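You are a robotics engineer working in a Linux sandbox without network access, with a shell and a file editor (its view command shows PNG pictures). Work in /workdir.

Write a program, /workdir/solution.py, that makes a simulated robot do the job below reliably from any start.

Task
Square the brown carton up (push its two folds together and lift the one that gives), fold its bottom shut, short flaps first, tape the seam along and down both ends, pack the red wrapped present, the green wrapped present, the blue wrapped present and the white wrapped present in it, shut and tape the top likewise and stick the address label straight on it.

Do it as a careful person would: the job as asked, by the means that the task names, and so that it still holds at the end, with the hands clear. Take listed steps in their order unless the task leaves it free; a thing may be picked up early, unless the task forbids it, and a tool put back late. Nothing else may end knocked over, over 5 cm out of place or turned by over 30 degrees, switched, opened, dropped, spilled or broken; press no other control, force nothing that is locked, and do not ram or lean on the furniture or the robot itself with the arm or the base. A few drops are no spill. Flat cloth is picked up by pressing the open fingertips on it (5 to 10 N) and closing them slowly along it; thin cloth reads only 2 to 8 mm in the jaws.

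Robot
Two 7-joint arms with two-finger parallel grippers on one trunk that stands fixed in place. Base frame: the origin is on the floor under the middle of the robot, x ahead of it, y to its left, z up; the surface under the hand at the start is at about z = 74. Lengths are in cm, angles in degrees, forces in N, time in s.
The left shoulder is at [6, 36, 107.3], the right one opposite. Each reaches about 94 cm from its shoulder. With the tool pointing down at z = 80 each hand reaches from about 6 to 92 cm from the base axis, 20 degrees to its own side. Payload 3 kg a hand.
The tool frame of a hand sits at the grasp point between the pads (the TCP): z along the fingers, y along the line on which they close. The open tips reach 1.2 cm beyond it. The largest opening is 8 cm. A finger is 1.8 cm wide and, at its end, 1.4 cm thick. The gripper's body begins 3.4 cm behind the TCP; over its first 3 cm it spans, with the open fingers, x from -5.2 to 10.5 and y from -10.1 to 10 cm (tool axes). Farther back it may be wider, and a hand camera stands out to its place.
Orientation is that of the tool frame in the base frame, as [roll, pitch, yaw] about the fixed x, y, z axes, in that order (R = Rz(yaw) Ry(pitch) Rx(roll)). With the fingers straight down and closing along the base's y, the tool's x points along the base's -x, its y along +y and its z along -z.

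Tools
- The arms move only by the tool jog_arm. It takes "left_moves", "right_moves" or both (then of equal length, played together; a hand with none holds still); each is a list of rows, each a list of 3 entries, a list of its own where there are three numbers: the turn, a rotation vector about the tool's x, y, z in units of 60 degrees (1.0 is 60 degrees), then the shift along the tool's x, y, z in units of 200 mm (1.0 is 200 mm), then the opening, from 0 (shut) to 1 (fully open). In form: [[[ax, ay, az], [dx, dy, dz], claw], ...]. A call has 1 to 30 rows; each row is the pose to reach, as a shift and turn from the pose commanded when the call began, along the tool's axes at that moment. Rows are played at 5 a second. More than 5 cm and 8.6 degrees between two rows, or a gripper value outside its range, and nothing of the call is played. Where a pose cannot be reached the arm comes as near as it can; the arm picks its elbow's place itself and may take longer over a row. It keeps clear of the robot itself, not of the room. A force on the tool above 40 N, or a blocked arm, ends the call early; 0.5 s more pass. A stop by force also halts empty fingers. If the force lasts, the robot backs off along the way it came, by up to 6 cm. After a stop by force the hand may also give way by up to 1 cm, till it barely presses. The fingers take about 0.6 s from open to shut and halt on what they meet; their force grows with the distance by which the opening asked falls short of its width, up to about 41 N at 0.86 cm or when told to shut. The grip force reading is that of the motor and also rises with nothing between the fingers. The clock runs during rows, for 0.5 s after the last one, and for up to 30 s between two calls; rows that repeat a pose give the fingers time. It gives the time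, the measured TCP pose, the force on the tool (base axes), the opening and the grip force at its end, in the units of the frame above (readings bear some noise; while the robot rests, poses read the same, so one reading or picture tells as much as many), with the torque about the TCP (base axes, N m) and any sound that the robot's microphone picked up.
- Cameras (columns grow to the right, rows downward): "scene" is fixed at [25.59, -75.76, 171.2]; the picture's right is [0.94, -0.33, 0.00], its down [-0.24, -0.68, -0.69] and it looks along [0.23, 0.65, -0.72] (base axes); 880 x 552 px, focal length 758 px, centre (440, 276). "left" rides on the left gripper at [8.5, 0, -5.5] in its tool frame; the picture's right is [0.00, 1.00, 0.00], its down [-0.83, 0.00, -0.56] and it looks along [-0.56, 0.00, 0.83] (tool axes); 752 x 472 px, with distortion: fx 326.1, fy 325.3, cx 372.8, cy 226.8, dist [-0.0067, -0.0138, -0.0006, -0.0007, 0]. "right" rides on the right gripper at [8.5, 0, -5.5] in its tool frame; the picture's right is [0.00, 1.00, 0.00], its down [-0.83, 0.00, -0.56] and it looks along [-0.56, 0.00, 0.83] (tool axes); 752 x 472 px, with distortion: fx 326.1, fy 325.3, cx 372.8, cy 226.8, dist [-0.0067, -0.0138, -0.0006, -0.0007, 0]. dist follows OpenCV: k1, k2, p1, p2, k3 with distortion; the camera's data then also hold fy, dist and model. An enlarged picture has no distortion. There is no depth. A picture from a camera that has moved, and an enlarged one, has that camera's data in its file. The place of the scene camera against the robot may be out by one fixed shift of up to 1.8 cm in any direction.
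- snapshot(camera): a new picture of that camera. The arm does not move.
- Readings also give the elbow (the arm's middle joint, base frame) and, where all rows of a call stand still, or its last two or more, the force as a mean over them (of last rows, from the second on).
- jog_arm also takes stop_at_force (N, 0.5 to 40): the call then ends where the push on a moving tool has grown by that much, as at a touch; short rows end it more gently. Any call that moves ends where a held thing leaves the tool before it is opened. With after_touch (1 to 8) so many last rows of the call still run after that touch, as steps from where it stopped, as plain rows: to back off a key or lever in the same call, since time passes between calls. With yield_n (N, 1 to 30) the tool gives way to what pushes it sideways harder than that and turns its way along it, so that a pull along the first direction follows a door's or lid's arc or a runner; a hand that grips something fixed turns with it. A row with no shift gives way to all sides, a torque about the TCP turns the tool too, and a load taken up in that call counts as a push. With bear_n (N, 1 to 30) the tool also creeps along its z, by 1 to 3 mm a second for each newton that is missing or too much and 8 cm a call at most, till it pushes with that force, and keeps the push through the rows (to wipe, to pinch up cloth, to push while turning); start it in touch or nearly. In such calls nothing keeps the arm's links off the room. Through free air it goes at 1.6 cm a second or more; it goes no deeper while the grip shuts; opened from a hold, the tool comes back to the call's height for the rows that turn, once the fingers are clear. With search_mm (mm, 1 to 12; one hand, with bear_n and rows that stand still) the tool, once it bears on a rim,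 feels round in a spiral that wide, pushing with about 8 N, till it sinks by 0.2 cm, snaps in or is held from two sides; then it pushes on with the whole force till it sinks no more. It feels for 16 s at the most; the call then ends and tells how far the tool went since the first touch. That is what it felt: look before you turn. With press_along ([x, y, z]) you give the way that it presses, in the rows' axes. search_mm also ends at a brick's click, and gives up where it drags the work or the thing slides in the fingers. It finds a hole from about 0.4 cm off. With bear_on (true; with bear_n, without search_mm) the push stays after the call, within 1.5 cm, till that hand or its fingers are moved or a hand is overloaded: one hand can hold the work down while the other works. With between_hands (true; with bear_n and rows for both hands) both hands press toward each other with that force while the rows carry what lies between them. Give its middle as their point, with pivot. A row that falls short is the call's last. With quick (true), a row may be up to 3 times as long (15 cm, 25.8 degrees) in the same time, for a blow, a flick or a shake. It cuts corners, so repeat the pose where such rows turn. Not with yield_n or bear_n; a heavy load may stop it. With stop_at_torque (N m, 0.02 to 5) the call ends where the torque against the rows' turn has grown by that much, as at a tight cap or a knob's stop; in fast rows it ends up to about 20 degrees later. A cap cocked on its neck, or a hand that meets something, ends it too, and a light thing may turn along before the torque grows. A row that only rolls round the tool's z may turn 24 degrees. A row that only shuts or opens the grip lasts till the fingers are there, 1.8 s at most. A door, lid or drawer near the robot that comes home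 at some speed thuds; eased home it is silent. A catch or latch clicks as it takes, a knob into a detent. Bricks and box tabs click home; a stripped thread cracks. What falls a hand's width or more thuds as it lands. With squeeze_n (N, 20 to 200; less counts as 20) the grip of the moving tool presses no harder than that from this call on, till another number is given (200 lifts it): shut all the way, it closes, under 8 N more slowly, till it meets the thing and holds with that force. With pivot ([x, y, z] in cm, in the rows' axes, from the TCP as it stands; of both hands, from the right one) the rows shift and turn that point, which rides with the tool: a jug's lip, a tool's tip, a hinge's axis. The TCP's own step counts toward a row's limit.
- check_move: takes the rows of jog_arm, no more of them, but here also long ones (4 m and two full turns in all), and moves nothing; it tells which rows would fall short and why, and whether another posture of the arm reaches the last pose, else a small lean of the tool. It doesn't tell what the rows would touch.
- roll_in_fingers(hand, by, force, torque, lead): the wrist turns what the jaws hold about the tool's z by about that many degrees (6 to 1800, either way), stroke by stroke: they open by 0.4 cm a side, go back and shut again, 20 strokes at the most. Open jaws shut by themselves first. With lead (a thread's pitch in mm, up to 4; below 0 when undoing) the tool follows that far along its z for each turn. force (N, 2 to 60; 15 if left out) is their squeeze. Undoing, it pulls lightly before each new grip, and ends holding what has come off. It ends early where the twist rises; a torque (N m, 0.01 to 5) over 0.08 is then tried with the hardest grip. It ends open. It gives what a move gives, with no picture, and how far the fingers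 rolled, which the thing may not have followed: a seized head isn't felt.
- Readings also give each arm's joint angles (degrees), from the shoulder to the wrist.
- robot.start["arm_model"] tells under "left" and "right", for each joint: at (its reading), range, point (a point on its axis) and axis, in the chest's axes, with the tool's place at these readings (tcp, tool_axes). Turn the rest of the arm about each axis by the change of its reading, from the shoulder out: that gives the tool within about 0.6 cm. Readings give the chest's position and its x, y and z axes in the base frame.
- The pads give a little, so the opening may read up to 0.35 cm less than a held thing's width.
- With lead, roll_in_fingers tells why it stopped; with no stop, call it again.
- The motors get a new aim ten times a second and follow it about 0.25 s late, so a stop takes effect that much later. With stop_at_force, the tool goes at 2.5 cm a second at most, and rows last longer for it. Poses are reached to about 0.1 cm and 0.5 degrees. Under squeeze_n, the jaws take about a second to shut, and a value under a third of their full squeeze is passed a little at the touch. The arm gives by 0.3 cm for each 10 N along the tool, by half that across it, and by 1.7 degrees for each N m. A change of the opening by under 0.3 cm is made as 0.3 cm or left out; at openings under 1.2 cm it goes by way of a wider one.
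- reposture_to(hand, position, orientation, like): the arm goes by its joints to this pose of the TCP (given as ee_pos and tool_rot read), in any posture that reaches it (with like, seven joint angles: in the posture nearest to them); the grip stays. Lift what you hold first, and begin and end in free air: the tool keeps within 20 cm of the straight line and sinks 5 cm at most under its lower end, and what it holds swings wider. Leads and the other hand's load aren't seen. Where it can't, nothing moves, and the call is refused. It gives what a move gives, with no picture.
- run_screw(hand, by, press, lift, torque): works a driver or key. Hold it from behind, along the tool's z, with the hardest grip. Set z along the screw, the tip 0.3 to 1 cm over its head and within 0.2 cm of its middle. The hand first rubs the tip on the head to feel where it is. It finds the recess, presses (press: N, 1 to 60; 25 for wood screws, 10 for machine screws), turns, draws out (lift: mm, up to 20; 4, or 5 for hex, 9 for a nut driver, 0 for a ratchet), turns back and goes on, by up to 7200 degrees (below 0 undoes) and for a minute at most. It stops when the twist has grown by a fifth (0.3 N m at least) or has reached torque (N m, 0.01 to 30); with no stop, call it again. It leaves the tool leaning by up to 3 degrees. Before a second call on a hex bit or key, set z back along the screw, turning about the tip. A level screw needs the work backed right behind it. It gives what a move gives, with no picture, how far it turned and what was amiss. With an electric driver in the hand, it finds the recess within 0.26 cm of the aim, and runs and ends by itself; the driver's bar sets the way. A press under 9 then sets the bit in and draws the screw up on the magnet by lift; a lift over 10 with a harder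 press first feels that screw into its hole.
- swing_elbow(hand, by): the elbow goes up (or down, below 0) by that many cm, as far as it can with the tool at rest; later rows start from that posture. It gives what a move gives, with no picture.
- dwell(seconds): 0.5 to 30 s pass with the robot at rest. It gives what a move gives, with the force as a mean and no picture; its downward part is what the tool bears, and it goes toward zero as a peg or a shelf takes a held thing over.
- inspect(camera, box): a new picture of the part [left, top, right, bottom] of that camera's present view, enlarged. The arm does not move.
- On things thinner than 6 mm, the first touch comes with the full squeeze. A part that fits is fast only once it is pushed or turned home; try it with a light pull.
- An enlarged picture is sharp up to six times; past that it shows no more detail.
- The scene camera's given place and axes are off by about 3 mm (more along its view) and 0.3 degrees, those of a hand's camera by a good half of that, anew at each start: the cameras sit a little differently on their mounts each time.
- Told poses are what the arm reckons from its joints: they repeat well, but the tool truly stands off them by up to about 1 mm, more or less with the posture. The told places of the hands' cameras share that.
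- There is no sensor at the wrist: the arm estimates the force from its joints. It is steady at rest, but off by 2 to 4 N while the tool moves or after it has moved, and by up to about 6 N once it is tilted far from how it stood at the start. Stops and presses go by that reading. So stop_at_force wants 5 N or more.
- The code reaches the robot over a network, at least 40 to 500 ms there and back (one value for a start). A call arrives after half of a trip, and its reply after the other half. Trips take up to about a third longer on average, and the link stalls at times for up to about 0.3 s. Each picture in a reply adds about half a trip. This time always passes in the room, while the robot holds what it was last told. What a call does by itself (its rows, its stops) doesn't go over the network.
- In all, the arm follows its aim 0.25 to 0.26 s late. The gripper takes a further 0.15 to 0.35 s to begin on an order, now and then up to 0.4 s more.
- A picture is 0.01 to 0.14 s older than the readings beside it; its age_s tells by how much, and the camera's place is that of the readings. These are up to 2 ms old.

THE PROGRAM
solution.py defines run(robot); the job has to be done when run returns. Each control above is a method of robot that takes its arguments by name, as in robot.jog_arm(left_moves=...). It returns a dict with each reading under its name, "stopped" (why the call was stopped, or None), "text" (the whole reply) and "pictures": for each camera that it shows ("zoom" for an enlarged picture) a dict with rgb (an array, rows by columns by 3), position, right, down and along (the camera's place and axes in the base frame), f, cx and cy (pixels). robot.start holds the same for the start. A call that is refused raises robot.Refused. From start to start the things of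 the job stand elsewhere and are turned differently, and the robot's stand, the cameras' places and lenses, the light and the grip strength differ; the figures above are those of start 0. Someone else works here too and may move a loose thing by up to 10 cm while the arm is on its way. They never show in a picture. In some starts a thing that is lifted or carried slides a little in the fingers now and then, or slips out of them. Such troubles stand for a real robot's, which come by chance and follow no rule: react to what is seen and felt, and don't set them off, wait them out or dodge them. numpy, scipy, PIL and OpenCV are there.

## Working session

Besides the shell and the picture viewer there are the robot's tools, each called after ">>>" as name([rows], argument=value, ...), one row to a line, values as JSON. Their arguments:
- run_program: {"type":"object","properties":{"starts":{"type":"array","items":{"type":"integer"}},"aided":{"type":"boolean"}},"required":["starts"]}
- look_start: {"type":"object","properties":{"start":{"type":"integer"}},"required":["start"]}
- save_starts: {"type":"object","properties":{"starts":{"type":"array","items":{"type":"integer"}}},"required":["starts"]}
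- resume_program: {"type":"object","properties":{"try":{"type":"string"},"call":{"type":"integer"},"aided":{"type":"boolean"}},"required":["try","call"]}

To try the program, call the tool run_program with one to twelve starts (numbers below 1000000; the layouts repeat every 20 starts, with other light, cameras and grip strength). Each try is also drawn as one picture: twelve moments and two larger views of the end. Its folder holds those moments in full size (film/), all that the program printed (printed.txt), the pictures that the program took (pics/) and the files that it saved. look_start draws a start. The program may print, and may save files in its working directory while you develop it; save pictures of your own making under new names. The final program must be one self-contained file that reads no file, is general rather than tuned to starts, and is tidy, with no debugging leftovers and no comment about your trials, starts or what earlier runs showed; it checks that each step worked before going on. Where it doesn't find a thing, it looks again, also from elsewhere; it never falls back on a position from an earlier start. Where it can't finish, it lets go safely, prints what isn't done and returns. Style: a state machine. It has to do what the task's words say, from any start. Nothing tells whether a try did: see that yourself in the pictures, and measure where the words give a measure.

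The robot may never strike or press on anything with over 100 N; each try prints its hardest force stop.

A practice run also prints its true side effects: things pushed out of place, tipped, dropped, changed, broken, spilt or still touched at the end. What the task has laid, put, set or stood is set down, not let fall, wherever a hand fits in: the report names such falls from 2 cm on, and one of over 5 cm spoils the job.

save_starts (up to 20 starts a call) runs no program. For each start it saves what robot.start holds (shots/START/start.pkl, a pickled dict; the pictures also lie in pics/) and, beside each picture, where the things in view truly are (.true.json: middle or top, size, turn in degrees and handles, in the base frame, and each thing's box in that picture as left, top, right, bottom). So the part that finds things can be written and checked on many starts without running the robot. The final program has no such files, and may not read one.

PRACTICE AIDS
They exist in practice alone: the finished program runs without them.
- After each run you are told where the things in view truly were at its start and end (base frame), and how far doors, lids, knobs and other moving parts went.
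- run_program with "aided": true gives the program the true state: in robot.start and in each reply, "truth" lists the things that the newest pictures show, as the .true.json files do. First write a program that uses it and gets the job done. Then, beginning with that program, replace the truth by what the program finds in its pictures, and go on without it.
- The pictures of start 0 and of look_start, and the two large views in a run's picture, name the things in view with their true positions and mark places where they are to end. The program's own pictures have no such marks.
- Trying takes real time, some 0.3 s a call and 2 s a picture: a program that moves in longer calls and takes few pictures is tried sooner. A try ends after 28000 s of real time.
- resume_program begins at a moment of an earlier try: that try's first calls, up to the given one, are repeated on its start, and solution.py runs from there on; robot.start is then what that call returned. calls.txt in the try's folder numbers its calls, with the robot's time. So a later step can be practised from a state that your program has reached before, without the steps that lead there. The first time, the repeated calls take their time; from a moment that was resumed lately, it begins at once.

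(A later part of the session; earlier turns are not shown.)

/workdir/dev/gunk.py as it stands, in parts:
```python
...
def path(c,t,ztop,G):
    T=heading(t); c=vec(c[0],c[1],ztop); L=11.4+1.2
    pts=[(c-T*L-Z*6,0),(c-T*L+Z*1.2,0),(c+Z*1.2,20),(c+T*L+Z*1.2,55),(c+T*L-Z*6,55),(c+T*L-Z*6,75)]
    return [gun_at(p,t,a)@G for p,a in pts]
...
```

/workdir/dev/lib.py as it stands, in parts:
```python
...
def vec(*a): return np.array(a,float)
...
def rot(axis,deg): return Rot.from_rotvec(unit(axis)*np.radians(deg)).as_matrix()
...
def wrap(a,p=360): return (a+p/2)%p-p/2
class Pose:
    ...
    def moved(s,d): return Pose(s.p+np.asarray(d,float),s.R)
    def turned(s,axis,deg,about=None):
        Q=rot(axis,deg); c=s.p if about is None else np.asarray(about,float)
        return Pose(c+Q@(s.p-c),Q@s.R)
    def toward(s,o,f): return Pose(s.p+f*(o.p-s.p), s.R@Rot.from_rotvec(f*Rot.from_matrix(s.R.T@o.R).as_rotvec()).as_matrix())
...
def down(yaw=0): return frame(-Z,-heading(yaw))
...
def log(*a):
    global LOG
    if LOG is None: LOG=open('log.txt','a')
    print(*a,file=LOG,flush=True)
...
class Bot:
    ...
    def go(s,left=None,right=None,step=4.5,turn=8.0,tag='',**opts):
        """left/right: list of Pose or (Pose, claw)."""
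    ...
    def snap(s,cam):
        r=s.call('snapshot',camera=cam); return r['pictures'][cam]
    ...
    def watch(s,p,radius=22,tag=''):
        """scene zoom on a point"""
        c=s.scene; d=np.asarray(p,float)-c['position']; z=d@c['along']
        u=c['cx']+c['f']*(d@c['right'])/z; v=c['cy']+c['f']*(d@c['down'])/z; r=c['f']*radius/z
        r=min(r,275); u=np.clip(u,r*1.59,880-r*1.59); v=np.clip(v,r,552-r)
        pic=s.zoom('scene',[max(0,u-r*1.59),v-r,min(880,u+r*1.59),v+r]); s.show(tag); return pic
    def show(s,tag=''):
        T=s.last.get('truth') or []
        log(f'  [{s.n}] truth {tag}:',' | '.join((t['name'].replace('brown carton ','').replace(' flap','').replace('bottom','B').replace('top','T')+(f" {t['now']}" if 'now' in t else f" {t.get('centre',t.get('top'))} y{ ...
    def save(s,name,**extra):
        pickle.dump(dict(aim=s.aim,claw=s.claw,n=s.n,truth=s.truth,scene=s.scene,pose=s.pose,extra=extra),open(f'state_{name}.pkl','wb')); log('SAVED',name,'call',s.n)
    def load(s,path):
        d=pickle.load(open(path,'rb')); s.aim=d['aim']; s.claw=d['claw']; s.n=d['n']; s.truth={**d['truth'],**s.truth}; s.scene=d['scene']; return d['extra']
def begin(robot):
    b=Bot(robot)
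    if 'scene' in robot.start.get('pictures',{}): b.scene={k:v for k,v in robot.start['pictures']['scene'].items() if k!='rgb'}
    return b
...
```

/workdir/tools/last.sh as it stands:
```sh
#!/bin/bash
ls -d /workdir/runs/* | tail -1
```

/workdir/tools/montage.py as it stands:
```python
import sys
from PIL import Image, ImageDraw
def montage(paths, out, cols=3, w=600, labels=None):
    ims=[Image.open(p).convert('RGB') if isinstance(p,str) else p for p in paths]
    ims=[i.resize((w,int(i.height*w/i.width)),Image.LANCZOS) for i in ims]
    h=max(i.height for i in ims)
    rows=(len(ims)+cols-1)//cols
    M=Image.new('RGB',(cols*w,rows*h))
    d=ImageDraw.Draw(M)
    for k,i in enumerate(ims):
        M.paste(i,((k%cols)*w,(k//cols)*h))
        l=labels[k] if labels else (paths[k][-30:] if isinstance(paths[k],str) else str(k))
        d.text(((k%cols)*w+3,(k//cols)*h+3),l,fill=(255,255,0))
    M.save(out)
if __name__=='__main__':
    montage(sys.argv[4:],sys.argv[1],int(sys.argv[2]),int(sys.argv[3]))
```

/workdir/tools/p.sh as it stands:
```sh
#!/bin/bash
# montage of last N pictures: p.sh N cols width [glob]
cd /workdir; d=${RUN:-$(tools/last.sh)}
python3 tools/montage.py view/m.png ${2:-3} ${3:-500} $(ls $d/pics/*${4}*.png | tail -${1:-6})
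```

```bash
cd /workdir
grep -n "truth" runs/009_start10/log.txt | tail -2 | cut -c1-400; grep "truth" runs/012_start10/log.txt | cut -c1-300;  grep "truth" runs/015_start10/log.txt | cut -c1-300; python3 - <<'E'
import pickle,sys
sys.path.insert(0,'dev')
d=pickle.load(open('runs/009_start10/state_d.pkl','rb'))
print(d['aim'],d['claw'])
for k,t in d['truth'].items():
    if 'carton' in k: print(k,{a:b for a,b in t.items() if a in('centre','pivot','axis','now','yaw')})
E
```

```text
35:  [38] truth free: red tape gun [63.5, -43.1, 76.9] y9.0 t0 | back wall 116.9 | left wall 63.1 | brown carton [61.7, -5.3, 74.2] y-90.0 t0
36:  [39] truth free: red tape gun [63.5, -43.1, 76.9] y9.0 t0 | back wall 116.9 | left wall 63.1 | brown carton [61.7, -5.3, 74.2] y-90.0 t0
  [43] truth at: back wall 116.9 | right wall 63.1 | left wall 63.1 | brown carton [61.7, -5.3, 74.2] y-90.0 t0
  [46] truth pinched: right T 0.6 | back wall 116.9 | right wall 63.1 | left wall 63.1 | back B -11.6 | brown carton [62.2, -5.2, 75.1] y-89.0 t7
  [48] truth 55 3: right T 0.6 | back wall 126.8 | right wall 53.2 | left wall 53.2 | back B -11.7 | brown carton [58.3, -3.1, 78.3] y-90.0 t22
  [50] truth 70 7: right T 0.6 | back wall 136.7 | right wall 43.3 | left wall 43.3 | back B -9.3 | brown carton [50.9, -1.3, 83.6] y-91.0 t52
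  [52] truth 90 12: left T -1.0 | right T 0.6 | back wall 109.8 | right wall 70.2 | left wall 70.2 | back B -2.1 | brown carton [38.9, -7.1, 92.7] y-90.0 t87
  [54] truth 90 16: left T -1.0 | right T 0.6 | back wall 109.8 | right wall 70.2 | left wall 70.2 | back B -2.2 | brown carton [37.6, -7.1, 96.7] y-90.0 t87
  [56] truth 110 16: left T -1.0 | back wall 109.6 | right wall 70.4 | left wall 70.4 | back B -2.6 | brown carton [36.0, -7.1, 101.9] y-90.0 t107
  [58] truth 130 16: left T -1.0 | right T 0.6 | back wall 109.6 | right wall 70.4 | left wall 70.4 | back B -3.1 | brown carton [36.3, -7.1, 107.2] y-90.0 t126
  [86] truth start: back T 1.3 | front T 1.3 | left T -1.0 | right T 0.6 | back wall 94.7 | right wall 85.3 | left wall 85.3 | front B -1.4 | left B 16.2 | brown carton [48.9, -13.1, 86.6] y-90.0 t90
  [88] truth 20: front T 1.2 | left T -1.0 | right T 0.6 | back wall 93.0 | right wall 87.0 | left wall 87.0 | front B -1.4 | left B 25.7 | right B 7.8 | brown carton [48.9, -12.8, 86.7] y-90.0 t90
  [90] truth 45: back T 1.2 | front T 1.1 | left T -1.0 | right T 0.6 | back wall 90.9 | right wall 89.1 | left wall 89.1 | front B -1.4 | left B 43.4 | right B 38.4 | brown carton [48.8, -13.5, 86.8] y-90.0 t91
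  [92] truth 70: back T 1.2 | front T 0.9 | left T -1.0 | right T 0.6 | back wall 90.8 | right wall 89.2 | left wall 89.2 | front B -1.4 | left B 63.2 | right B 56.7 | brown carton [48.9, -13.2, 86.6] y-90.0 t90
  [94] truth 90: back T 1.3 | front T 0.7 | left T -1.0 | right T 0.6 | back wall 91.0 | right wall 89.0 | left wall 89.1 | front B -1.4 | left B 84.0 | right B 77.1 | brown carton [48.9, -13.3, 86.6] y-90.0 t90
  [96] truth 120: front T 2.0 | left T -1.0 | right T 0.6 | back wall 91.0 | right wall 89.0 | left wall 89.0 | front B -1.4 | left B 109.1 | right B 106.9 | brown carton [48.8, -13.3, 86.6] y-90.0 t90
  [99] truth free: front T 1.4 | left T -1.0 | right T 0.6 | back wall 92.1 | right wall 87.9 | left wall 87.9 | front B -1.4 | left B 55.6 | right B 54.8 | brown carton [48.9, -13.1, 86.6] y-90.0 t90
{'left': P([45.0, 15.0, 110.0] z[0.0, -0.0, -1.0] x[-0.71, 0.71, 0.0]), 'right': P([40.0, -45.0, 110.0] z[0.0, 0.0, -1.0] x[-0.71, -0.71, 0.0])} {'left': 4.0, 'right': 4.0}
brown carton {'centre': [61.7, -5.3, 74.2], 'yaw': -90.0}
brown carton inside {'yaw': -90.0}
brown carton back bottom flap {'centre': [52.8, -12.1, 87.9], 'axis': [0.0, -1.0, 0.0], 'pivot': [56.6, -12.1, 87.9], 'now': 0.1}
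brown carton front bottom flap {'centre': [52.8, -5.3, 74.2], 'axis': [0.0, 1.0, 0.0], 'pivot': [56.6, -5.3, 74.2], 'now': 0.2}
brown carton right bottom flap {'centre': [53.2, -19.9, 81.0], 'axis': [0.0, 0.45, -0.89], 'pivot': [57.1, -19.8, 81.0], 'now': 0.0}
brown carton left bottom flap {'centre': [53.2, 2.5, 81.1], 'axis': [0.0, -0.45, 0.89], 'pivot': [57.0, 2.5, 81.1], 'now': 0.1}
brown carton back wall {'centre': [61.7, -12.1, 87.9], 'axis': [-1.0, 0.0, 0.0], 'pivot': [61.7, -23.1, 87.7], 'now': 116.9}
brown carton right wall {'centre': [61.7, -19.8, 81.0], 'axis': [-1.0, 0.0, 0.0], 'pivot': [61.7, -16.3, 74.3], 'now': 63.1}
brown carton left wall {'centre': [61.7, 2.5, 81.1], 'axis': [-1.0, 0.0, 0.0], 'pivot': [61.7, -1.1, 87.8], 'now': 63.1}
brown carton back top flap {'centre': [70.6, -12.0, 87.9], 'axis': [0.0, 1.0, 0.0], 'pivot': [66.8, -12.0, 87.9], 'now': 0.1}
brown carton left top flap {'centre': [70.2, 2.5, 81.1], 'axis': [0.0, 0.45, -0.89], 'pivot': [66.3, 2.5, 81.1], 'now': 0.1}
brown carton right top flap {'centre': [70.1, -22.7, 79.3], 'axis': [-0.01, -0.74, 0.67], 'pivot': [66.2, -22.6, 79.3], 'now': 0.0}
brown carton front top flap {'centre': [70.6, -5.3, 74.2], 'axis': [0.0, -1.0, 0.0], 'pivot': [66.7, -5.3, 74.2], 'now': 0.2}
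carton leaflet {'centre': [94.5, -8.5, 87.3], 'yaw': -90.0}
```

```bash
cd /workdir && cat > dev/job.py <<'E'
from lib import *
TABLE=74.0
TIP=vec(0,0,1.2)
def tool(tip,R,point=TIP): return Pose(np.asarray(tip,float)-R@point,R)
def carton_truth(b,cam='left'):
    b.snap(cam); b.show(); T=b.truth
    f,k=vec(*T['brown carton']['centre']),vec(*T['brown carton back wall']['centre'])
    return (f+k)/2,T['brown carton']['yaw']
def stand_up(b,hinge,yaw,centre,H):
    """hinge: middle of the upper bottom flap's crease; yaw: direction bottom -> top"""
    F=Pose(hinge,rot(Z,yaw))
    R=rot(Y,-62)@down(-90)
    b.go(left=(F@Pose([-12,0,12],rot(Y,-40)@down(-90)),5))
    b.go(left=[F@Pose([-11.5,0,0.5],R),F@Pose([-5.3,0,0],R)],step=2)
    b.go(left=[(F@Pose([-5.3,0,z],R),c) for z,c in ((0.3,3),(0.8,1.5),(1.5,0),(1.5,0),(1.5,0),(1.5,0))])
    b.snap('left'); b.show('pinched')
    hold=Pose([-5,7.7,0],down(0))
    at=lambda z,a: Pose([centre[0],centre[1],z],rot(Z,a))@Pose([7.7,5.1,0],down(-90))@Pose([-7.6,0,0])
    top=Pose(vec(centre[0],centre[1],105)+rot(Z,yaw)@vec(7.2,-2.6,0),rot(Z,yaw)@down(-90))
    b.go(left=[F@Pose([-5.3,0,9],R),F@Pose([-1,0,16],rot(Y,-40)@down(-90)),top],step=2,turn=5)
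    b.snap('left'); b.show('hanging')
    c=vec(centre[0],centre[1],0)
    turn=H+90-yaw
    b.go(left=[top.turned(Z,a,c) for a in np.linspace(0,turn,16)[1:]])
    P=b.aim['left']; P=Pose([P.p[0],P.p[1],97.0],P.R)
    b.go(left=[P.moved([0,0,2])],step=2); b.go(left=P,step=0.5)
    b.snap('left'); b.show('down')
def short_pose(K,end,s,z,T=35,D=3.8):
    """closed fingertips s inward of the short crease at this end, z above it"""
    R=rot(Y,end*T)@down(-90)
    return (K@tool([end*(11.0-s),7.5-D,z],R),0)
def short_arc(K,end,a,r=4.5,T=35):
    t=np.radians(a); m=vec(np.cos(t),-np.sin(t)); e=1.4*vec(np.cos(np.radians(T)),np.sin(np.radians(T)))
    corner=r*vec(np.sin(t),np.cos(t))-0.4*m
    c=corner-e*np.clip(m@e*3,-1,1)
    return short_pose(K,end,*c,T=T)
def fold_short(b,K):
    """K: carton frame at the height of the short creases"""
    def both(f,*a,**k): return b.go(**{h:[f(K,e,*x) for x in a] for h,e in (('left',1),('right',-1))},**k)
    both(short_pose,(-4,12)); both(short_pose,(-3.5,4),step=2); b.snap('right'); b.show('start')
    both(short_arc,*[(a,) for a in np.linspace(0,45,9)]); b.snap('right'); b.show('45')
    both(short_arc,*[(a,) for a in np.linspace(45,90,9)[1:]],(100,4.3),(110,4.1),(120,4.0),step=0.6); b.snap('right'); b.show('120')
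    both(short_arc,(90,),(60,),(40,),step=1.0); both(short_pose,(0,12))
E
cat > solution.py <<'E'
import sys; sys.path.insert(0,'/workdir/dev')
from job import *
def run(robot):
    b=begin(robot); b.load('/workdir/runs/009_start10/state_d.pkl')
    stand_up(b,vec(56.6,-12.1,87.9),0,(58,-11),30)
    b.save('a')
    b.grip('left',4); b.go(left=b.aim['left'].moved([0,0,10]))
    b.go(left=Pose([58,-5,115],down(-60)))
    c,yaw=carton_truth(b); log(c,yaw); b.watch(c,25); b.save('b')
    K=Pose([c[0],c[1],91.3],rot(Z,wrap(yaw-30,180)+30))
    fold_short(b,K); b.snap('left'); b.show('rest'); b.save('c',K=K)
E
cat > tools/lg.sh <<'E'
#!/bin/bash
# short log of the newest run
cd /workdir; d=${RUN:-$(tools/last.sh)}
cat $d/log.txt | sed -E "s/ z\[[^]]*\] x\[[^]]*\]\)//; s/ M\[[^]]*\]//; s/, 'stops so far.*//; s/\{'stops so far.*//; s/\(the readings.*//; s/[a-z]+ [TB] -?[0-2]\.[0-9] \| //g; s/red tape gun [^|]*\| //; s/(back|right) wall [0-9.]* \| //g; s/brown carton/C/; s/, /,/g" | grep -v '^#.*t=[0-9.]* *$' | cut -c1-${W:-200} | sed -n "${1:-1,\$p}"
E
```

```text
(no output)
```

>>> resume_program(try="009_start10", call=39, aided=true)

```text
start 10: the program crashed; ended at 75 s after 16 calls; force stops 0; side effects: none; picture: runs/022_start10/film.png
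truly, at the start (base frame, cm): brown carton middle [61.5, -6.0, 74.2], turned -90.0 degrees; wrapped present middle [60.8, 24.4, 76.5], turned -83.0 degrees; brown carton inside top [57.0, -6.0, 81.8], turned -90.0 degrees; wrapped present middle [61.4, 14.4, 76.7], turned -90.0 degrees; wrapped present middle [52.4, 23.8, 76.2], turned -88.0 degrees; wrapped present middle [53.0, 13.8, 76.4], turned -81.0 degrees; address label middle [75.4, 19.5, 81.5], turned -90.0 degrees; brown carton back bottom flap middle [52.6, -21.0, 75.1], turned to 0.0 degrees (shut 90.0, open 0.0); brown carton front bottom flap middle [52.6, -6.0, 74.2], turned to 0.0 degrees (shut 90.0, open 0.0); brown carton right bottom flap middle [53.0, -24.5, 74.4], turned to -0.0 degrees (shut 90.0, open 0.0); brown carton left bottom flap middle [53.0, -2.5, 74.8], turned to 0.0 degrees (shut 90.0, open 0.0); brown carton back wall middle [61.5, -21.0, 75.1], turned to 178.0 degrees (shut 90.0, open 0.0); present board middle [56.9, 19.1, 74.4], turned -86.0 degrees; brown carton right wall middle [61.5, -24.5, 74.4], turned to 2.0 degrees (shut 90.0, open 0.0); brown carton left wall middle [61.5, -2.5, 74.8], turned to 2.0 degrees (shut 90.0, open 0.0); brown carton back top flap middle [70.4, -21.0, 75.1], turned to 0.0 degrees (shut 90.0, open 0.0)
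truly, at the end (base frame, cm): brown carton middle [60.9, -18.2, 86.6], turned 30.0 degrees; wrapped present middle [60.8, 24.4, 76.5], turned -83.0 degrees; brown carton inside top [57.1, -11.5, 91.1], turned 30.0 degrees; wrapped present middle [61.4, 14.4, 76.7], turned -90.0 degrees; wrapped present middle [53.0, 13.8, 76.4], turned -81.0 degrees; address label middle [75.4, 19.5, 81.5], turned -90.0 degrees; brown carton right bottom flap middle [68.6, -5.2, 95.1], turned to 0.0 degrees (shut 90.0, open 0.0); brown carton left bottom flap middle [49.2, -16.3, 95.1], turned to 0.1 degrees (shut 90.0, open 0.0); brown carton back bottom flap middle [56.8, -3.3, 95.5], turned to -1.1 degrees (shut 90.0, open 0.0); brown carton left wall middle [49.2, -16.3, 86.6], turned to 74.9 degrees (shut 90.0, open 0.0); brown carton right wall middle [68.6, -5.2, 86.6], turned to 74.9 degrees (shut 90.0, open 0.0); brown carton front bottom flap middle [60.9, -18.1, 95.5], turned to 0.2 degrees (shut 90.0, open 0.0); brown carton back wall middle [56.9, -3.3, 86.6], turned to 105.1 degrees (shut 90.0, open 0.0); brown carton left top flap middle [49.1, -16.3, 78.2], turned to -0.7 degrees (shut 90.0, open 0.0); brown carton right top flap middle [68.5, -5.2, 78.2], turned to 1.1 degrees (shut 90.0, open 0.0); brown carton back top flap middle [56.9, -3.3, 77.8], turned to -0.0 degrees (shut 90.0, open 0.0)
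truly, parts that move: brown carton back bottom flap turns from 90 (shut) to 0 (open) degrees: 0 at the start, -15.5 to 0.1 on the way, -1.1 at the end; brown carton front bottom flap turns from 90 (shut) to 0 (open) degrees: 0 at the start, 0 to 0.2 on the way, 0.2 at the end; brown carton right bottom flap turns from 90 (shut) to 0 (open) degrees: -0 at the start, -0 to -0 on the way, 0 at the end; brown carton left bottom flap turns from 90 (shut) to 0 (open) degrees: 0 at the start, 0 to 0.1 on the way, 0.1 at the end; brown carton back wall turns from 90 (shut) to 0 (open) degrees: 178 at the start, 105.1 to 178 on the way, 105.1 at the end; brown carton right wall turns from 90 (shut) to 0 (open) degrees: 2 at the start, 2 to 74.9 on the way, 74.9 at the end; brown carton left wall turns from 90 (shut) to 0 (open) degrees: 2 at the start, 2 to 74.9 on the way, 74.9 at the end; brown carton back top flap turns from 90 (shut) to 0 (open) degrees: 0 at the start, 0 to 0.1 on the way, -0 at the end
Traceback (most recent call last):
  File "solution.py", line 11, in run
    fold_short(b,K); b.snap('left'); b.show('rest'); b.save('c',K=K)
    ~~~~~~~~~~^^^^^
  File "/workdir/dev/job.py", line 40, in fold_short
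    both(short_pose,(-4,12)); both(short_pose,(-3.5,4),step=2); b.snap('right'); b.show('start')
    ~~~~^^^^^^^^^^^^^^^^^^^^
  File "/workdir/dev/job.py", line 39, in both
    def both(f,*a,**k): return b.go(**{h:[f(K,e,*x) for x in a] for h,e in (('left',1),('right',-1))},**k)
                               ~~~~^^^^^^^^^^^^^^^^^^^^^^^^^^^^^^^^^^^^^^^^^^^^^^^^^^^^^^^^^^^^^^^^^^^^^^^
  File "/workdir/dev/lib.py", line 93, in go
    if short and s.strict: raise Short(tag)
                           ^^^^^^^^^^^^^^^^
lib.Short
```

```bash
cd /workdir && tools/lg.sh; tools/p.sh 9 3 520
```

```text
    l P([44.71,-11.97,99.85] err [0.11,0.13,-0.05] 0.4 F[-1.6,-2.2,-1.9] o5.03 g0.0 q[2,19,58,121,-73,51,17]
    l P([51.32,-11.93,87.82] err [0.02,0.17,-0.08] 0.4 F[-2.2,-1.6,0.5] o5.03 g0.1 q[18,38,40,116,-114,65,45]
    l P([51.32,-11.97,89.36] err [0.02,0.13,-0.04] 0.6 F[-2.1,-1.2,0.7] o0.35 g34.4 q[18,36,41,116,-113,65,44]
  [43] truth pinched: front T 3.6 | back B -15.5 | C [59.6,-0.9,76.0] y-91.0 t10
    l P([65.23,-13.57,104.85] err [0.03,0.03,-0.15] 0.6 F[-1.0,0.4,-0.7] o0.35 g33.4 q[18,59,54,46,-44,90,-37]
  [45] truth hanging: back B -4.6 | C [51.0,-9.9,93.0] y-90.0 t85
    l P([56.65,-3.36,104.91] err [-0.0,0.1,-0.09] 0.2 F[0.7,-0.6,-1.4] o0.35 g33.7 q[-6,25,51,98,-22,67,81]
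    l P([56.64,-3.36,98.92] err [-0.01,0.1,-0.08] 0.3 F[1.0,2.2,-1.5] o0.35 g33.2 q[-4,29,48,102,-25,60,83]
    l P([56.73,-3.35,97.27] err [0.08,0.11,0.27] 0.2 F[-0.4,2.3,8.4] o0.35 g34.0 q[-3,30,47,103,-25,58,84]
  [49] truth down: C [60.9,-18.2,86.7] y30.0 t90
SAVED a call 49
#50 t=67.4 grip 
    l P([56.71,-3.37,97.28] err [0.06,0.09,0.28] 0.1 F[-1.4,0.4,1.1] o4.06 g0.0 q[-3,30,47,103,-25,58,84]
    l P([56.67,-3.32,106.93] err [0.02,0.14,-0.07] 0.4 F[-1.0,0.5,-1.5] o4.06 g0.1 q[-4,24,49,96,-19,69,80]
    l P([58.02,-4.94,114.9] err [0.02,0.06,-0.1] 0.4 F[-1.0,0.5,1.2] o4.06 g0.1 q[-8,33,64,80,-29,85,-6]
  [53] truth : left wall 74.9 | C [60.9,-18.2,86.6] y30.0 t90
[ 58.9  -10.75  86.6 ] 30.0
  [54] truth : left wall 74.9 | C [60.9,-18.2,86.6] y30.0 t90
SAVED b call 54
#55 t=75.2  {'left hand out of reach,approached as far as the arm can': 'row 12 (row 12: the arm is stretched; short by 0.5 cm and 1.0 degrees)'}
    l P([68.48,-0.38,106.0] err [-2.16,-0.68,1.72] 6.2 F[2.5,0.6,1.1] o0.47 g0.1 q[8,65,55,29,-22,109,-22]
    r P([42.94,-19.8,105.1] err [-0.52,-4.41,0.82] 15.4 F[2.6,-0.8,-1.3] o0.47 g0.1 q[-22,-49,46,161,69,44,19]
```

```bash
cd /workdir && cat >> dev/job.py <<'E'
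def pinch_turn(b,K,K2,hand='right',side=-1):
    """K, K2: carton frames at the height of the short creases; pinches the long flap at y=side*7.7"""
    G=Pose([0,side*7.7,5.9],down(0) if hand=='right' else down(180))
    b.go(**{hand:[(K@G.moved([0,0,8]),4),(K@G,4)]},step=3); b.grip(hand,0)
    up=vec(0,0,0.6)
    b.go(**{hand:[(K.toward(K2,f)@G).moved(up) for f in np.linspace(0,1,13)]})
    b.go(**{hand:K2@G}); b.grip(hand,4); b.go(**{hand:K2@G.moved([0,0,8])})
def long_pose(K,side,s,z,T=45,u=0):
    R=rot(X,-side*T)@down(-90*side)
    return (K@tool([u,side*(7.5-s),z+0.35],R),0)
def long_arc(K,side,a,r=4.5,T=45):
    t=np.radians(a); m=vec(np.cos(t),-np.sin(t)); e=0.9*vec(np.cos(np.radians(T)),np.sin(np.radians(T)))
    corner=r*vec(np.sin(t),np.cos(t))-0.4*m
    return long_pose(K,side,*(corner-e*np.clip(m@e*3,-1,1)),T=T)
def fold_long(b,K):
    press=lambda z: (K@tool([0,4,z],down(-90)),8)
    b.go(left=press(11),right=long_pose(K,-1,-6,10)); b.go(left=press(6),right=long_pose(K,-1,-3,4.5))
    b.go(left=press(0.3),step=0.8); b.snap('left'); b.show('pressed')
    b.go(right=[long_arc(K,-1,a) for a in np.linspace(0,90,16)]); b.snap('left'); b.show('first')
    b.go(left=[press(11),long_pose(K,1,-6,10),long_pose(K,1,-3,4.5)])
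    b.go(left=[long_arc(K,1,a) for a in np.linspace(0,90,16)]); b.snap('left'); b.show('second')
    b.go(left=[long_arc(K,1,a,4.2) for a in (95,100,105)],right=[long_arc(K,-1,a,4.2) for a in (95,100,105)],step=0.3); b.snap('left'); b.show('over')
    b.go(left=[long_arc(K,1,a) for a in (80,60,40)]+[long_pose(K,1,-3,10)],right=[long_arc(K,-1,a) for a in (80,60,40)]+[long_pose(K,-1,-3,10)],step=1.5)
    b.snap('left'); b.show('rest')
E
cat > solution.py <<'E'
import sys; sys.path.insert(0,'/workdir/dev')
from job import *
def run(robot):
    b=begin(robot); b.load('/workdir/runs/009_start10/state_d.pkl')
    stand_up(b,vec(56.6,-12.1,87.9),0,(57,-11),-90)
    b.grip('left',4); b.go(left=b.aim['left'].moved([0,0,10]))
    b.go(left=Pose([58,0,115],down(-30)),right=Pose([50,-35,110],down(0)))
    c,yaw=carton_truth(b); log(c,yaw); b.save('b')
    K=Pose([c[0],c[1],91.3],rot(Z,wrap(yaw-90,180)+90))
    fold_short(b,K); b.go(left=Pose([55,15,112],down(-45)))
    c,yaw=carton_truth(b); log(c,yaw); K=Pose([c[0],c[1],91.3],rot(Z,wrap(yaw-90,180)+90)); b.save('c',K=K)
    K2=Pose([57,-11,91.3],rot(Z,15))
    pinch_turn(b,K,K2); c,yaw=carton_truth(b); log(c,yaw); b.save('d',K=K2)
    fold_long(b,K2); b.save('e',K=K2)
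E
```

```text
(no output)
```

>>> resume_program(try="009_start10", call=39, aided=true)

```text
start 10: the program ran to its end; ended at 122 s after 45 calls; force stops 1, the hardest at 40 N; side effects: none; picture: runs/023_start10/film.png
truly, at the start (base frame, cm): brown carton middle [61.5, -6.0, 74.2], turned -90.0 degrees; wrapped present middle [60.8, 24.4, 76.5], turned -83.0 degrees; brown carton inside top [57.0, -6.0, 81.8], turned -90.0 degrees; wrapped present middle [61.4, 14.4, 76.7], turned -90.0 degrees; wrapped present middle [52.4, 23.8, 76.2], turned -88.0 degrees; wrapped present middle [53.0, 13.8, 76.4], turned -81.0 degrees; address label middle [75.4, 19.5, 81.5], turned -90.0 degrees; brown carton back bottom flap middle [52.6, -21.0, 75.1], turned to 0.0 degrees (shut 90.0, open 0.0); brown carton front bottom flap middle [52.6, -6.0, 74.2], turned to 0.0 degrees (shut 90.0, open 0.0); brown carton right bottom flap middle [53.0, -24.5, 74.4], turned to -0.0 degrees (shut 90.0, open 0.0); brown carton left bottom flap middle [53.0, -2.5, 74.8], turned to 0.0 degrees (shut 90.0, open 0.0); brown carton back wall middle [61.5, -21.0, 75.1], turned to 178.0 degrees (shut 90.0, open 0.0); present board middle [56.9, 19.1, 74.4], turned -86.0 degrees; brown carton right wall middle [61.5, -24.5, 74.4], turned to 2.0 degrees (shut 90.0, open 0.0); brown carton left wall middle [61.5, -2.5, 74.8], turned to 2.0 degrees (shut 90.0, open 0.0); brown carton back top flap middle [70.4, -21.0, 75.1], turned to 0.0 degrees (shut 90.0, open 0.0)
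truly, at the end (base frame, cm): brown carton middle [54.2, 2.0, 86.6], turned -164.0 degrees; address label middle [75.4, 19.5, 81.5], turned -90.0 degrees; brown carton front bottom flap middle [54.3, 1.9, 95.5], turned to 1.4 degrees (shut 90.0, open 0.0); brown carton back bottom flap middle [58.1, -12.8, 95.5], turned to 1.4 degrees (shut 90.0, open 0.0); brown carton right bottom flap middle [48.5, -7.8, 93.4], turned to 56.9 degrees (shut 90.0, open 0.0); brown carton left bottom flap middle [63.7, -3.2, 93.3], turned to 59.6 degrees (shut 90.0, open 0.0); brown carton back wall middle [58.1, -12.9, 86.6], turned to 91.7 degrees (shut 90.0, open 0.0); brown carton right wall middle [45.4, -8.6, 86.6], turned to 88.3 degrees (shut 90.0, open 0.0); brown carton left wall middle [66.9, -2.4, 86.6], turned to 88.3 degrees (shut 90.0, open 0.0); brown carton back top flap middle [58.1, -12.9, 77.8], turned to 1.0 degrees (shut 90.0, open 0.0); brown carton right top flap middle [45.5, -8.5, 78.2], turned to 1.1 degrees (shut 90.0, open 0.0); brown carton left top flap middle [67.0, -2.4, 78.2], turned to -0.7 degrees (shut 90.0, open 0.0); red tape gun middle [63.5, -43.1, 76.9], turned 9.0 degrees; present board middle [56.9, 19.1, 74.4], turned -86.0 degrees; label feeder middle [78.0, 19.5, 77.7], turned -90.0 degrees; carton leaflet middle [94.5, -8.5, 87.3], turned -90.0 degrees
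truly, parts that move: brown carton back bottom flap turns from 90 (shut) to 0 (open) degrees: 0 at the start, -16.1 to 6.8 on the way, 1.4 at the end; brown carton front bottom flap turns from 90 (shut) to 0 (open) degrees: 0 at the start, -0.2 to 10.8 on the way, 1.4 at the end; brown carton right bottom flap turns from 90 (shut) to 0 (open) degrees: -0 at the start, -0 to 110.7 on the way, 56.9 at the end; brown carton left bottom flap turns from 90 (shut) to 0 (open) degrees: 0 at the start, 0 to 115.8 on the way, 59.6 at the end; brown carton back wall turns from 90 (shut) to 0 (open) degrees: 178 at the start, 90.3 to 178 on the way, 91.7 at the end; brown carton right wall turns from 90 (shut) to 0 (open) degrees: 2 at the start, 2 to 89.7 on the way, 88.3 at the end; brown carton left wall turns from 90 (shut) to 0 (open) degrees: 2 at the start, 2 to 89.7 on the way, 88.3 at the end; brown carton back top flap turns from 90 (shut) to 0 (open) degrees: 0 at the start, -1 to 5.8 on the way, 1 at the end
```

```bash
cd /workdir && tools/lg.sh '8,$p'; tools/p.sh 9 3 520
```

```text
    l P([64.26,-13.52,98.82] err [0.06,0.08,-0.18] 0.4 F[1.0,1.5,0.6] o0.35 g34.1 q[13,58,53,59,-44,81,-33]
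    l P([64.26,-13.49,97.18] err [0.06,0.11,0.18] 0.7 F[-1.4,0.8,5.7] o0.35 g33.7 q[12,60,54,60,-46,80,-32]
  [49] truth down: C [49.4,-9.8,86.6] y-90.0 t90
#50 t=65.6 grip 
    l P([64.27,-13.47,97.18] err [0.07,0.13,0.18] 0.7 F[-2.0,1.6,-0.4] o4.06 g0.0 q[12,60,54,60,-46,80,-33]
    l P([64.25,-13.45,106.92] err [0.05,0.15,-0.08] 0.1 F[1.6,0.1,0.8] o4.06 g0.1 q[17,57,54,46,-42,91,-37]
    l P([58.01,0.02,114.99] err [0.01,0.02,-0.01] 0.2 F[-1.8,-0.5,-0.6] o4.06 g0.1 q[-17,24,64,89,-22,80,18]
    r P([49.99,-35.15,110.04] err [-0.01,-0.15,0.04] 0.4 F[1.0,-1.5,-1.9] o4.06 g0.1 q[-37,-24,34,135,15,66,-11]
  [53] truth : left wall 75.1 | C [49.4,-9.8,86.6] y-90.0 t90
[ 56.85 -11.7   86.6 ] -90.0
SAVED b call 53
    l P([53.22,4.06,104.2] err [0.07,0.07,-0.08] 0.4 F[-1.9,-2.5,2.0] o0.0 g26.6 q[-62,17,93,131,23,34,11]
    r P([53.18,-27.54,104.25] err [0.03,-0.15,-0.03] 0.1 F[-0.4,-2.3,0.3] o0.0 g25.9 q[-30,-10,28,135,45,64,-27]
    l P([53.16,3.57,96.21] err [0.01,0.08,-0.07] 0.4 F[-1.9,-1.0,1.3] o0.0 g26.7 q[-41,24,72,133,20,23,9]
    r P([53.14,-27.01,96.31] err [-0.01,-0.12,0.03] 0.2 F[-0.1,0.1,-0.3] o0.0 g25.6 q[-28,-1,29,139,47,52,-32]
  [56] truth start: left wall 75.1 | C [49.4,-9.8,86.6] y-90.0 t90
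    l P([53.29,-1.74,95.13] err [0.14,0.33,-0.03] 0.4 F[-2.5,4.5,-1.5] o0.0 g26.2 q[-26,27,63,128,16,20,15]
    r P([53.22,-21.67,95.21] err [0.07,-0.34,0.05] 0.2 F[0.9,-8.6,-1.2] o0.0 g25.6 q[-24,1,33,139,50,46,-29]
  [58] truth 45: left wall 89.5 | left B 41.0 | right B 42.5 | C [49.4,-11.8,86.7] y-90.0 t90
    l P([53.13,-4.91,91.46] err [-0.02,-0.09,0.03] 0.4 F[-2.9,-5.0,1.9] o0.0 g26.0 q[-15,33,55,126,13,15,18]
    r P([53.13,-18.43,91.58] err [-0.02,0.15,0.15] 0.3 F[1.2,5.9,2.3] o0.0 g25.1 q[-21,8,34,138,53,39,-30]
  [60] truth 120: left wall 88.8 | left B 115.8 | right B 110.7 | C [49.3,-12.0,86.6] y-89.0 t90
    l P([53.19,-1.35,95.14] err [0.04,0.1,-0.04] 0.4 F[-3.2,-2.7,-0.1] o0.0 g26.9 q[-27,27,63,129,17,20,14]
    r P([53.08,-22.06,95.24] err [-0.07,-0.11,0.06] 0.1 F[2.1,-0.3,-1.4] o0.0 g25.5 q[-23,1,31,139,50,47,-30]
    l P([53.19,0.07,104.2] err [0.04,0.08,-0.08] 0.4 F[-2.7,-1.3,0.6] o0.0 g27.0 q[-46,16,82,127,24,33,14]
    r P([53.13,-23.57,104.34] err [-0.02,-0.18,0.06] 0.2 F[0.4,0.3,-1.8] o0.0 g26.2 q[-30,-10,33,135,48,61,-24]
    l P([55.01,15.01,112.06] err [0.01,0.01,0.06] 0.3 F[-0.7,-2.0,0.8] o0.0 g26.6 q[-81,15,110,116,-15,70,-10]
  [64] truth : left wall 88.2 | left B 59.6 | right B 57.0 | C [49.3,-11.9,86.6] y-89.0 t90
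[ 57.   -12.05  86.6 ] -89.0
SAVED c call 64
    r P([64.68,-12.06,97.23] err [-0.02,-0.14,0.03] 0.4 F[1.2,-0.7,0.0] o4.02 g0.0 q[-13,25,39,106,-19,55,-57]
#66 t=91.6 grip 
    r P([64.69,-12.04,97.23] err [-0.01,-0.12,0.03] 0.4 F[0.6,-0.6,0.0] o0.35 g34.4 q[-13,26,39,105,-19,56,-57]
    r P([58.95,-18.51,97.85] err [-0.04,-0.07,0.05] 0.2 F[1.9,-0.6,-0.9] o0.31 g33.8 q[-10,9,29,123,-6,50,7]
    r P([59.0,-18.51,97.25] err [0.01,-0.07,0.05] 0.2 F[1.5,-0.7,1.6] o0.31 g34.0 q[-10,10,29,123,-6,48,8]
#69 t=97.1 grip 
    r P([58.96,-18.52,97.21] err [-0.03,-0.08,0.01] 0.2 F[1.7,0.2,1.4] o4.02 g0.1 q[-10,10,29,123,-6,48,8]
    r P([59.03,-18.57,105.26] err [0.04,-0.13,0.06] 0.2 F[2.3,-0.4,-2.3] o4.02 g0.1 q[-11,3,29,118,-2,59,4]
  [71] truth : left wall 87.2 | left B 59.6 | right B 56.9 | C [55.5,-3.5,86.6] y-165.0 t90
[ 57.15 -11.05  86.6 ] -165.0
SAVED d call 71
    l P([56.05,-7.04,103.39] err [0.09,0.1,-0.11] 0.4 F[-1.4,0.6,-0.9] o8.0 g0.2 q[-95,-33,125,94,28,69,-51]
    r P([60.71,-25.01,102.49] err [-0.0,-0.15,-0.01] 0.3 F[2.2,1.2,-1.0] o0.0 g26.3 q[-22,13,22,114,41,73,-124]
    l P([56.07,-6.95,98.4] err [0.11,0.19,-0.1] 0.4 F[-2.0,-1.7,1.1] o8.0 g0.1 q[-96,-36,127,97,31,64,-53]
    r P([59.88,-22.12,97.03] err [-0.06,-0.16,0.03] 0.3 F[2.5,-0.9,-2.0] o0.0 g26.5 q[-22,17,26,118,42,65,-126]
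    l P([56.06,-7.02,92.78] err [0.1,0.12,-0.02] 0.3 F[-1.0,0.8,4.2] o8.0 g0.0 q[-97,-40,130,99,36,58,-55]
  [75] truth pressed: right B 89.5 | C [55.4,-3.5,86.6] y-165.0 t90
    r P([57.94,-14.59,93.66] err [0.11,-0.49,0.13] 0.3 F[4.3,-7.0,0.1] o0.0 g26.8 q[-17,19,30,122,46,55,-125]
  [77] truth first: left wall 87.4 | back B 6.8 | front B 10.8 | left B 89.9 | right B 90.0 | C [53.9,1.7,86.6] y-165.0 t90
    l P([54.13,0.09,96.95] err [0.07,0.13,-0.05] 0.3 F[-4.1,-1.0,2.3] o0.0 g26.9 q[-98,-15,130,128,89,37,-112]
    l P([56.43,-7.04,94.44] err [0.26,0.86,0.91] 2.5 F[-9.2,13.0,26.1] o0.0 g26.6 q[-99,-29,135,116,93,38,-106]
  [80] truth second: back T 5.8 | front T -4.1 | left wall 89.7 | back B 4.4 | front B 5.2 | left B 61.4 | right B 57.0 | C [54.5,1.6,86.6] y-166.0 t90
#81 t=118.3  {'stopped': 'stopped in row 5 (left hand): the force on the tool passed its limit at 40 N 
    l P([56.56,-6.8,94.3] err [0.48,0.77,1.87] 4.7 F[-3.5,2.7,4.6] o0.0 g0.0 q[-98,-29,133,116,90,37,-103]
    r P([58.14,-15.14,93.04] err [0.22,-0.71,0.61] 0.6 F[1.9,-1.3,-1.9] o0.0 g27.0 q[-17,20,29,122,46,54,-126]
  [82] truth over: back T 3.6 | left wall 89.7 | front B 5.1 | left B 61.2 | right B 56.9 | C [54.7,1.6,86.6] y-166.0 t90
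    l P([53.94,-0.09,102.22] err [-0.12,-0.05,-0.28] 0.9 F[-2.0,-2.1,-0.1] o0.0 g0.0 q[-93,-7,127,129,78,33,-104]
    r P([59.9,-21.88,102.48] err [-0.04,0.08,-0.02] 0.1 F[0.8,0.3,-3.1] o0.0 g26.6 q[-23,12,26,116,42,70,-122]
  [84] truth rest: right B 56.9 | C [54.2,2.0,86.6] y-164.0 t90
SAVED e call 84
```

```bash
cd /workdir
cat > solution.py <<'E'
import sys; sys.path.insert(0,'/workdir/dev')
from job import *
def run(robot):
    b=begin(robot); K=b.load('/workdir/runs/023_start10/state_d.pkl')['K']
    press=lambda z: (K@tool([0,4,z],down(-90)),8)
    T=25
    edge=lambda a,r,T=25: long_pose(K,-1,r*np.sin(np.radians(a))-0.2-0.3,r*np.cos(np.radians(a))-0.14,T)
    b.go(left=press(11),right=edge(0,11)); b.go(left=press(6),right=edge(0,8.5))
    b.go(left=press(0.3),step=0.8)
    b.go(right=edge(0,6.8),step=0.3,stop_at_force=8)
    r=(K.inv()@b.aim['right']@TIP)[2]-0.35+0.14; log('r',r)
    for a0,a1 in ((0,10),(10,20),(20,30)):
        b.go(right=[edge(a,r-0.35) for a in np.linspace(a0,a1,4)]); b.snap('left'); b.show(str(a1))
    b.go(right=[long_arc(K,-1,a,r,T) for a,r,T in zip(np.linspace(35,60,6),np.linspace(6.8,5.8,6),np.linspace(27,40,6))]); b.snap('left'); b.show('60')
    b.go(right=[long_arc(K,-1,a,r,T) for a,r,T in zip(np.linspace(65,90,6),np.linspace(5.6,4.5,6),np.linspace(41,45,6))]); b.snap('left'); b.show('90')
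    b.save('e',K=K)
    b.go(left=[press(11),long_pose(K,1,-6,10),long_pose(K,1,-3,6.5)]); b.snap('left'); b.show('left out')
    b.go(left=[long_arc(K,1,a,r) for a,r in zip(np.linspace(0,45,8),np.linspace(6.8,5.8,8))]); b.snap('left'); b.show('45')
    b.go(left=[long_arc(K,1,a,r) for a,r in zip(np.linspace(50,90,8),np.linspace(5.6,4.5,8))]); b.snap('left'); b.show('second')
    b.save('f',K=K)
E
```

```text
(no output)
```

>>> resume_program(try="023_start10", call=71, aided=true)

```text
start 10: the program ran to its end; ended at 124 s after 20 calls; force stops 0; side effects: parcel back is still touched; parcel front bottom is still touched; parcel back bottom is still touched; picture: runs/024_start10/film.png
truly, at the start (base frame, cm): brown carton middle [61.5, -6.0, 74.2], turned -90.0 degrees; wrapped present middle [60.8, 24.4, 76.5], turned -83.0 degrees; brown carton inside top [57.0, -6.0, 81.8], turned -90.0 degrees; wrapped present middle [61.4, 14.4, 76.7], turned -90.0 degrees; wrapped present middle [52.4, 23.8, 76.2], turned -88.0 degrees; wrapped present middle [53.0, 13.8, 76.4], turned -81.0 degrees; address label middle [75.4, 19.5, 81.5], turned -90.0 degrees; brown carton back bottom flap middle [52.6, -21.0, 75.1], turned to 0.0 degrees (shut 90.0, open 0.0); brown carton front bottom flap middle [52.6, -6.0, 74.2], turned to 0.0 degrees (shut 90.0, open 0.0); brown carton right bottom flap middle [53.0, -24.5, 74.4], turned to -0.0 degrees (shut 90.0, open 0.0); brown carton left bottom flap middle [53.0, -2.5, 74.8], turned to 0.0 degrees (shut 90.0, open 0.0); brown carton back wall middle [61.5, -21.0, 75.1], turned to 178.0 degrees (shut 90.0, open 0.0); present board middle [56.9, 19.1, 74.4], turned -86.0 degrees; brown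 carton right wall middle [61.5, -24.5, 74.4], turned to 2.0 degrees (shut 90.0, open 0.0); brown carton left wall middle [61.5, -2.5, 74.8], turned to 2.0 degrees (shut 90.0, open 0.0); brown carton back top flap middle [70.4, -21.0, 75.1], turned to 0.0 degrees (shut 90.0, open 0.0)
truly, at the end (base frame, cm): brown carton middle [57.1, -8.9, 86.6], turned -165.0 degrees; brown carton inside top [59.0, -16.4, 91.1], turned -165.0 degrees; wrapped present middle [61.4, 14.4, 76.7], turned -90.0 degrees; wrapped present middle [52.4, 23.8, 76.2], turned -88.0 degrees; wrapped present middle [53.0, 13.8, 76.4], turned -81.0 degrees; brown carton front bottom flap middle [57.2, -9.3, 95.5], turned to 4.9 degrees (shut 90.0, open 0.0); brown carton back bottom flap middle [59.5, -20.6, 93.3], turned to 64.7 degrees (shut 90.0, open 0.0); brown carton right bottom flap middle [51.6, -18.5, 91.4], turned to 89.0 degrees (shut 90.0, open 0.0); brown carton left bottom flap middle [65.8, -14.4, 91.5], turned to 87.0 degrees (shut 90.0, open 0.0); brown carton back wall middle [60.4, -23.9, 86.6], turned to 92.4 degrees (shut 90.0, open 0.0); brown carton right wall middle [47.9, -19.3, 86.6], turned to 87.6 degrees (shut 90.0, open 0.0); brown carton left wall middle [69.5, -13.6, 86.6], turned to 87.6 degrees (shut 90.0, open 0.0); brown carton front top flap middle [57.1, -9.0, 77.8], turned to 0.7 degrees (shut 90.0, open 0.0); brown carton back top flap middle [60.4, -23.9, 77.8], turned to 1.4 degrees (shut 90.0, open 0.0); brown carton right top flap middle [48.0, -19.3, 78.2], turned to 1.1 degrees (shut 90.0, open 0.0); brown carton left top flap middle [69.6, -13.6, 78.2], turned to -0.7 degrees (shut 90.0, open 0.0)
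truly, parts that move: brown carton back bottom flap turns from 90 (shut) to 0 (open) degrees: 0 at the start, -16.1 to 88.1 on the way, 64.7 at the end; brown carton front bottom flap turns from 90 (shut) to 0 (open) degrees: 0 at the start, -0.2 to 4.9 on the way, 4.9 at the end; brown carton right bottom flap turns from 90 (shut) to 0 (open) degrees: -0 at the start, -0 to 110.7 on the way, 89 at the end; brown carton left bottom flap turns from 90 (shut) to 0 (open) degrees: 0 at the start, 0 to 115.8 on the way, 87 at the end; brown carton back wall turns from 90 (shut) to 0 (open) degrees: 178 at the start, 90.6 to 178 on the way, 92.4 at the end; brown carton right wall turns from 90 (shut) to 0 (open) degrees: 2 at the start, 2 to 89.5 on the way, 87.6 at the end; brown carton left wall turns from 90 (shut) to 0 (open) degrees: 2 at the start, 2 to 89.5 on the way, 87.6 at the end; brown carton back top flap turns from 90 (shut) to 0 (open) degrees: 0 at the start, 0 to 7.5 on the way, 1.4 at the end
```

```bash
cd /workdir && tools/lg.sh '5,$p'; tools/p.sh 6 3 520
```

```text
    l P([56.05,-7.01,92.78] err [0.09,0.13,-0.02] 0.4 F[-1.5,-1.7,3.6] o8.0 g0.1 q[-98,-40,130,99,35,58,-55]
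#75 t=106.5  {'stopped': 'stopped in row 5 (right hand): the force on the tool changed by as much as was asked; the commanded pose now l'}
    r P([59.16,-19.35,100.36] err [-0.04,-0.13,0.96] 0.2 F[1.4,-0.2,-0.1] o0.0 g26.7 q[-15,8,27,121,26,56,-109]
r 7.7633190962984004
    r P([58.9,-18.1,100.28] err [0.03,-0.13,0.38] 0.1 F[0.4,-5.0,7.9] o0.0 g26.4 q[-14,8,27,121,26,56,-108]
  [77] truth 10: back B 7.8 | left B 88.6 | right B 88.8 | C [55.4,-3.4,86.6] y-165.0 t90
    r P([58.63,-16.92,100.04] err [0.08,-0.15,0.48] 0.2 F[-0.6,-4.3,10.3] o0.0 g26.6 q[-14,8,28,121,26,54,-107]
  [79] truth 20: back B 17.1 | left B 88.6 | right B 88.8 | C [55.4,-3.4,86.6] y-165.0 t90
    r P([58.27,-15.59,99.49] err [0.03,0.05,0.47] 0.2 F[-0.8,-2.6,11.9] o0.0 g26.4 q[-13,9,29,122,26,53,-106]
  [81] truth 30: back B 28.5 | left B 88.5 | right B 88.7 | C [55.4,-3.4,86.6] y-165.0 t90
    r P([57.9,-14.03,96.28] err [0.09,-0.01,0.19] 0.4 F[1.1,-3.3,4.4] o0.0 g26.2 q[-16,15,31,122,42,54,-119]
  [83] truth 60: back T 6.3 | back B 62.3 | left B 88.7 | right B 88.9 | C [55.7,-4.2,86.6] y-165.0 t90
    r P([57.84,-13.99,93.69] err [0.01,0.11,0.16] 0.4 F[0.5,2.7,5.2] o0.0 g26.2 q[-18,20,31,122,45,54,-124]
  [85] truth 90: back T 7.5 | back B 87.3 | left B 89.4 | right B 89.6 | C [55.8,-4.7,86.7] y-164.0 t90
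SAVED e call 85
    l P([54.21,0.13,98.97] err [0.15,0.17,-0.03] 0.4 F[-4.9,0.5,2.0] o0.0 g26.6 q[-94,-13,126,128,85,36,-109]
  [87] truth left out: back T 6.3 | left wall 87.4 | back B 88.1 | left B 89.5 | right B 89.6 | C [55.8,-4.7,86.7] y-164.0 t90
    l P([55.95,-6.57,96.79] err [0.12,0.05,-0.09] 0.5 F[-4.5,-0.3,-0.7] o0.0 g26.4 q[-97,-25,132,118,92,39,-106]
  [89] truth 45: back B 64.9 | left B 86.9 | right B 89.0 | C [56.9,-8.6,86.6] y-165.0 t90
    l P([56.35,-7.53,93.53] err [0.18,0.37,-0.0] 0.6 F[-4.8,2.8,0.6] o0.0 g26.8 q[-100,-30,136,116,97,39,-109]
  [91] truth second: back B 64.7 | front B 4.9 | left B 87.0 | right B 89.0 | C [57.1,-8.9,86.6] y-165.0 t90
SAVED f call 91
```

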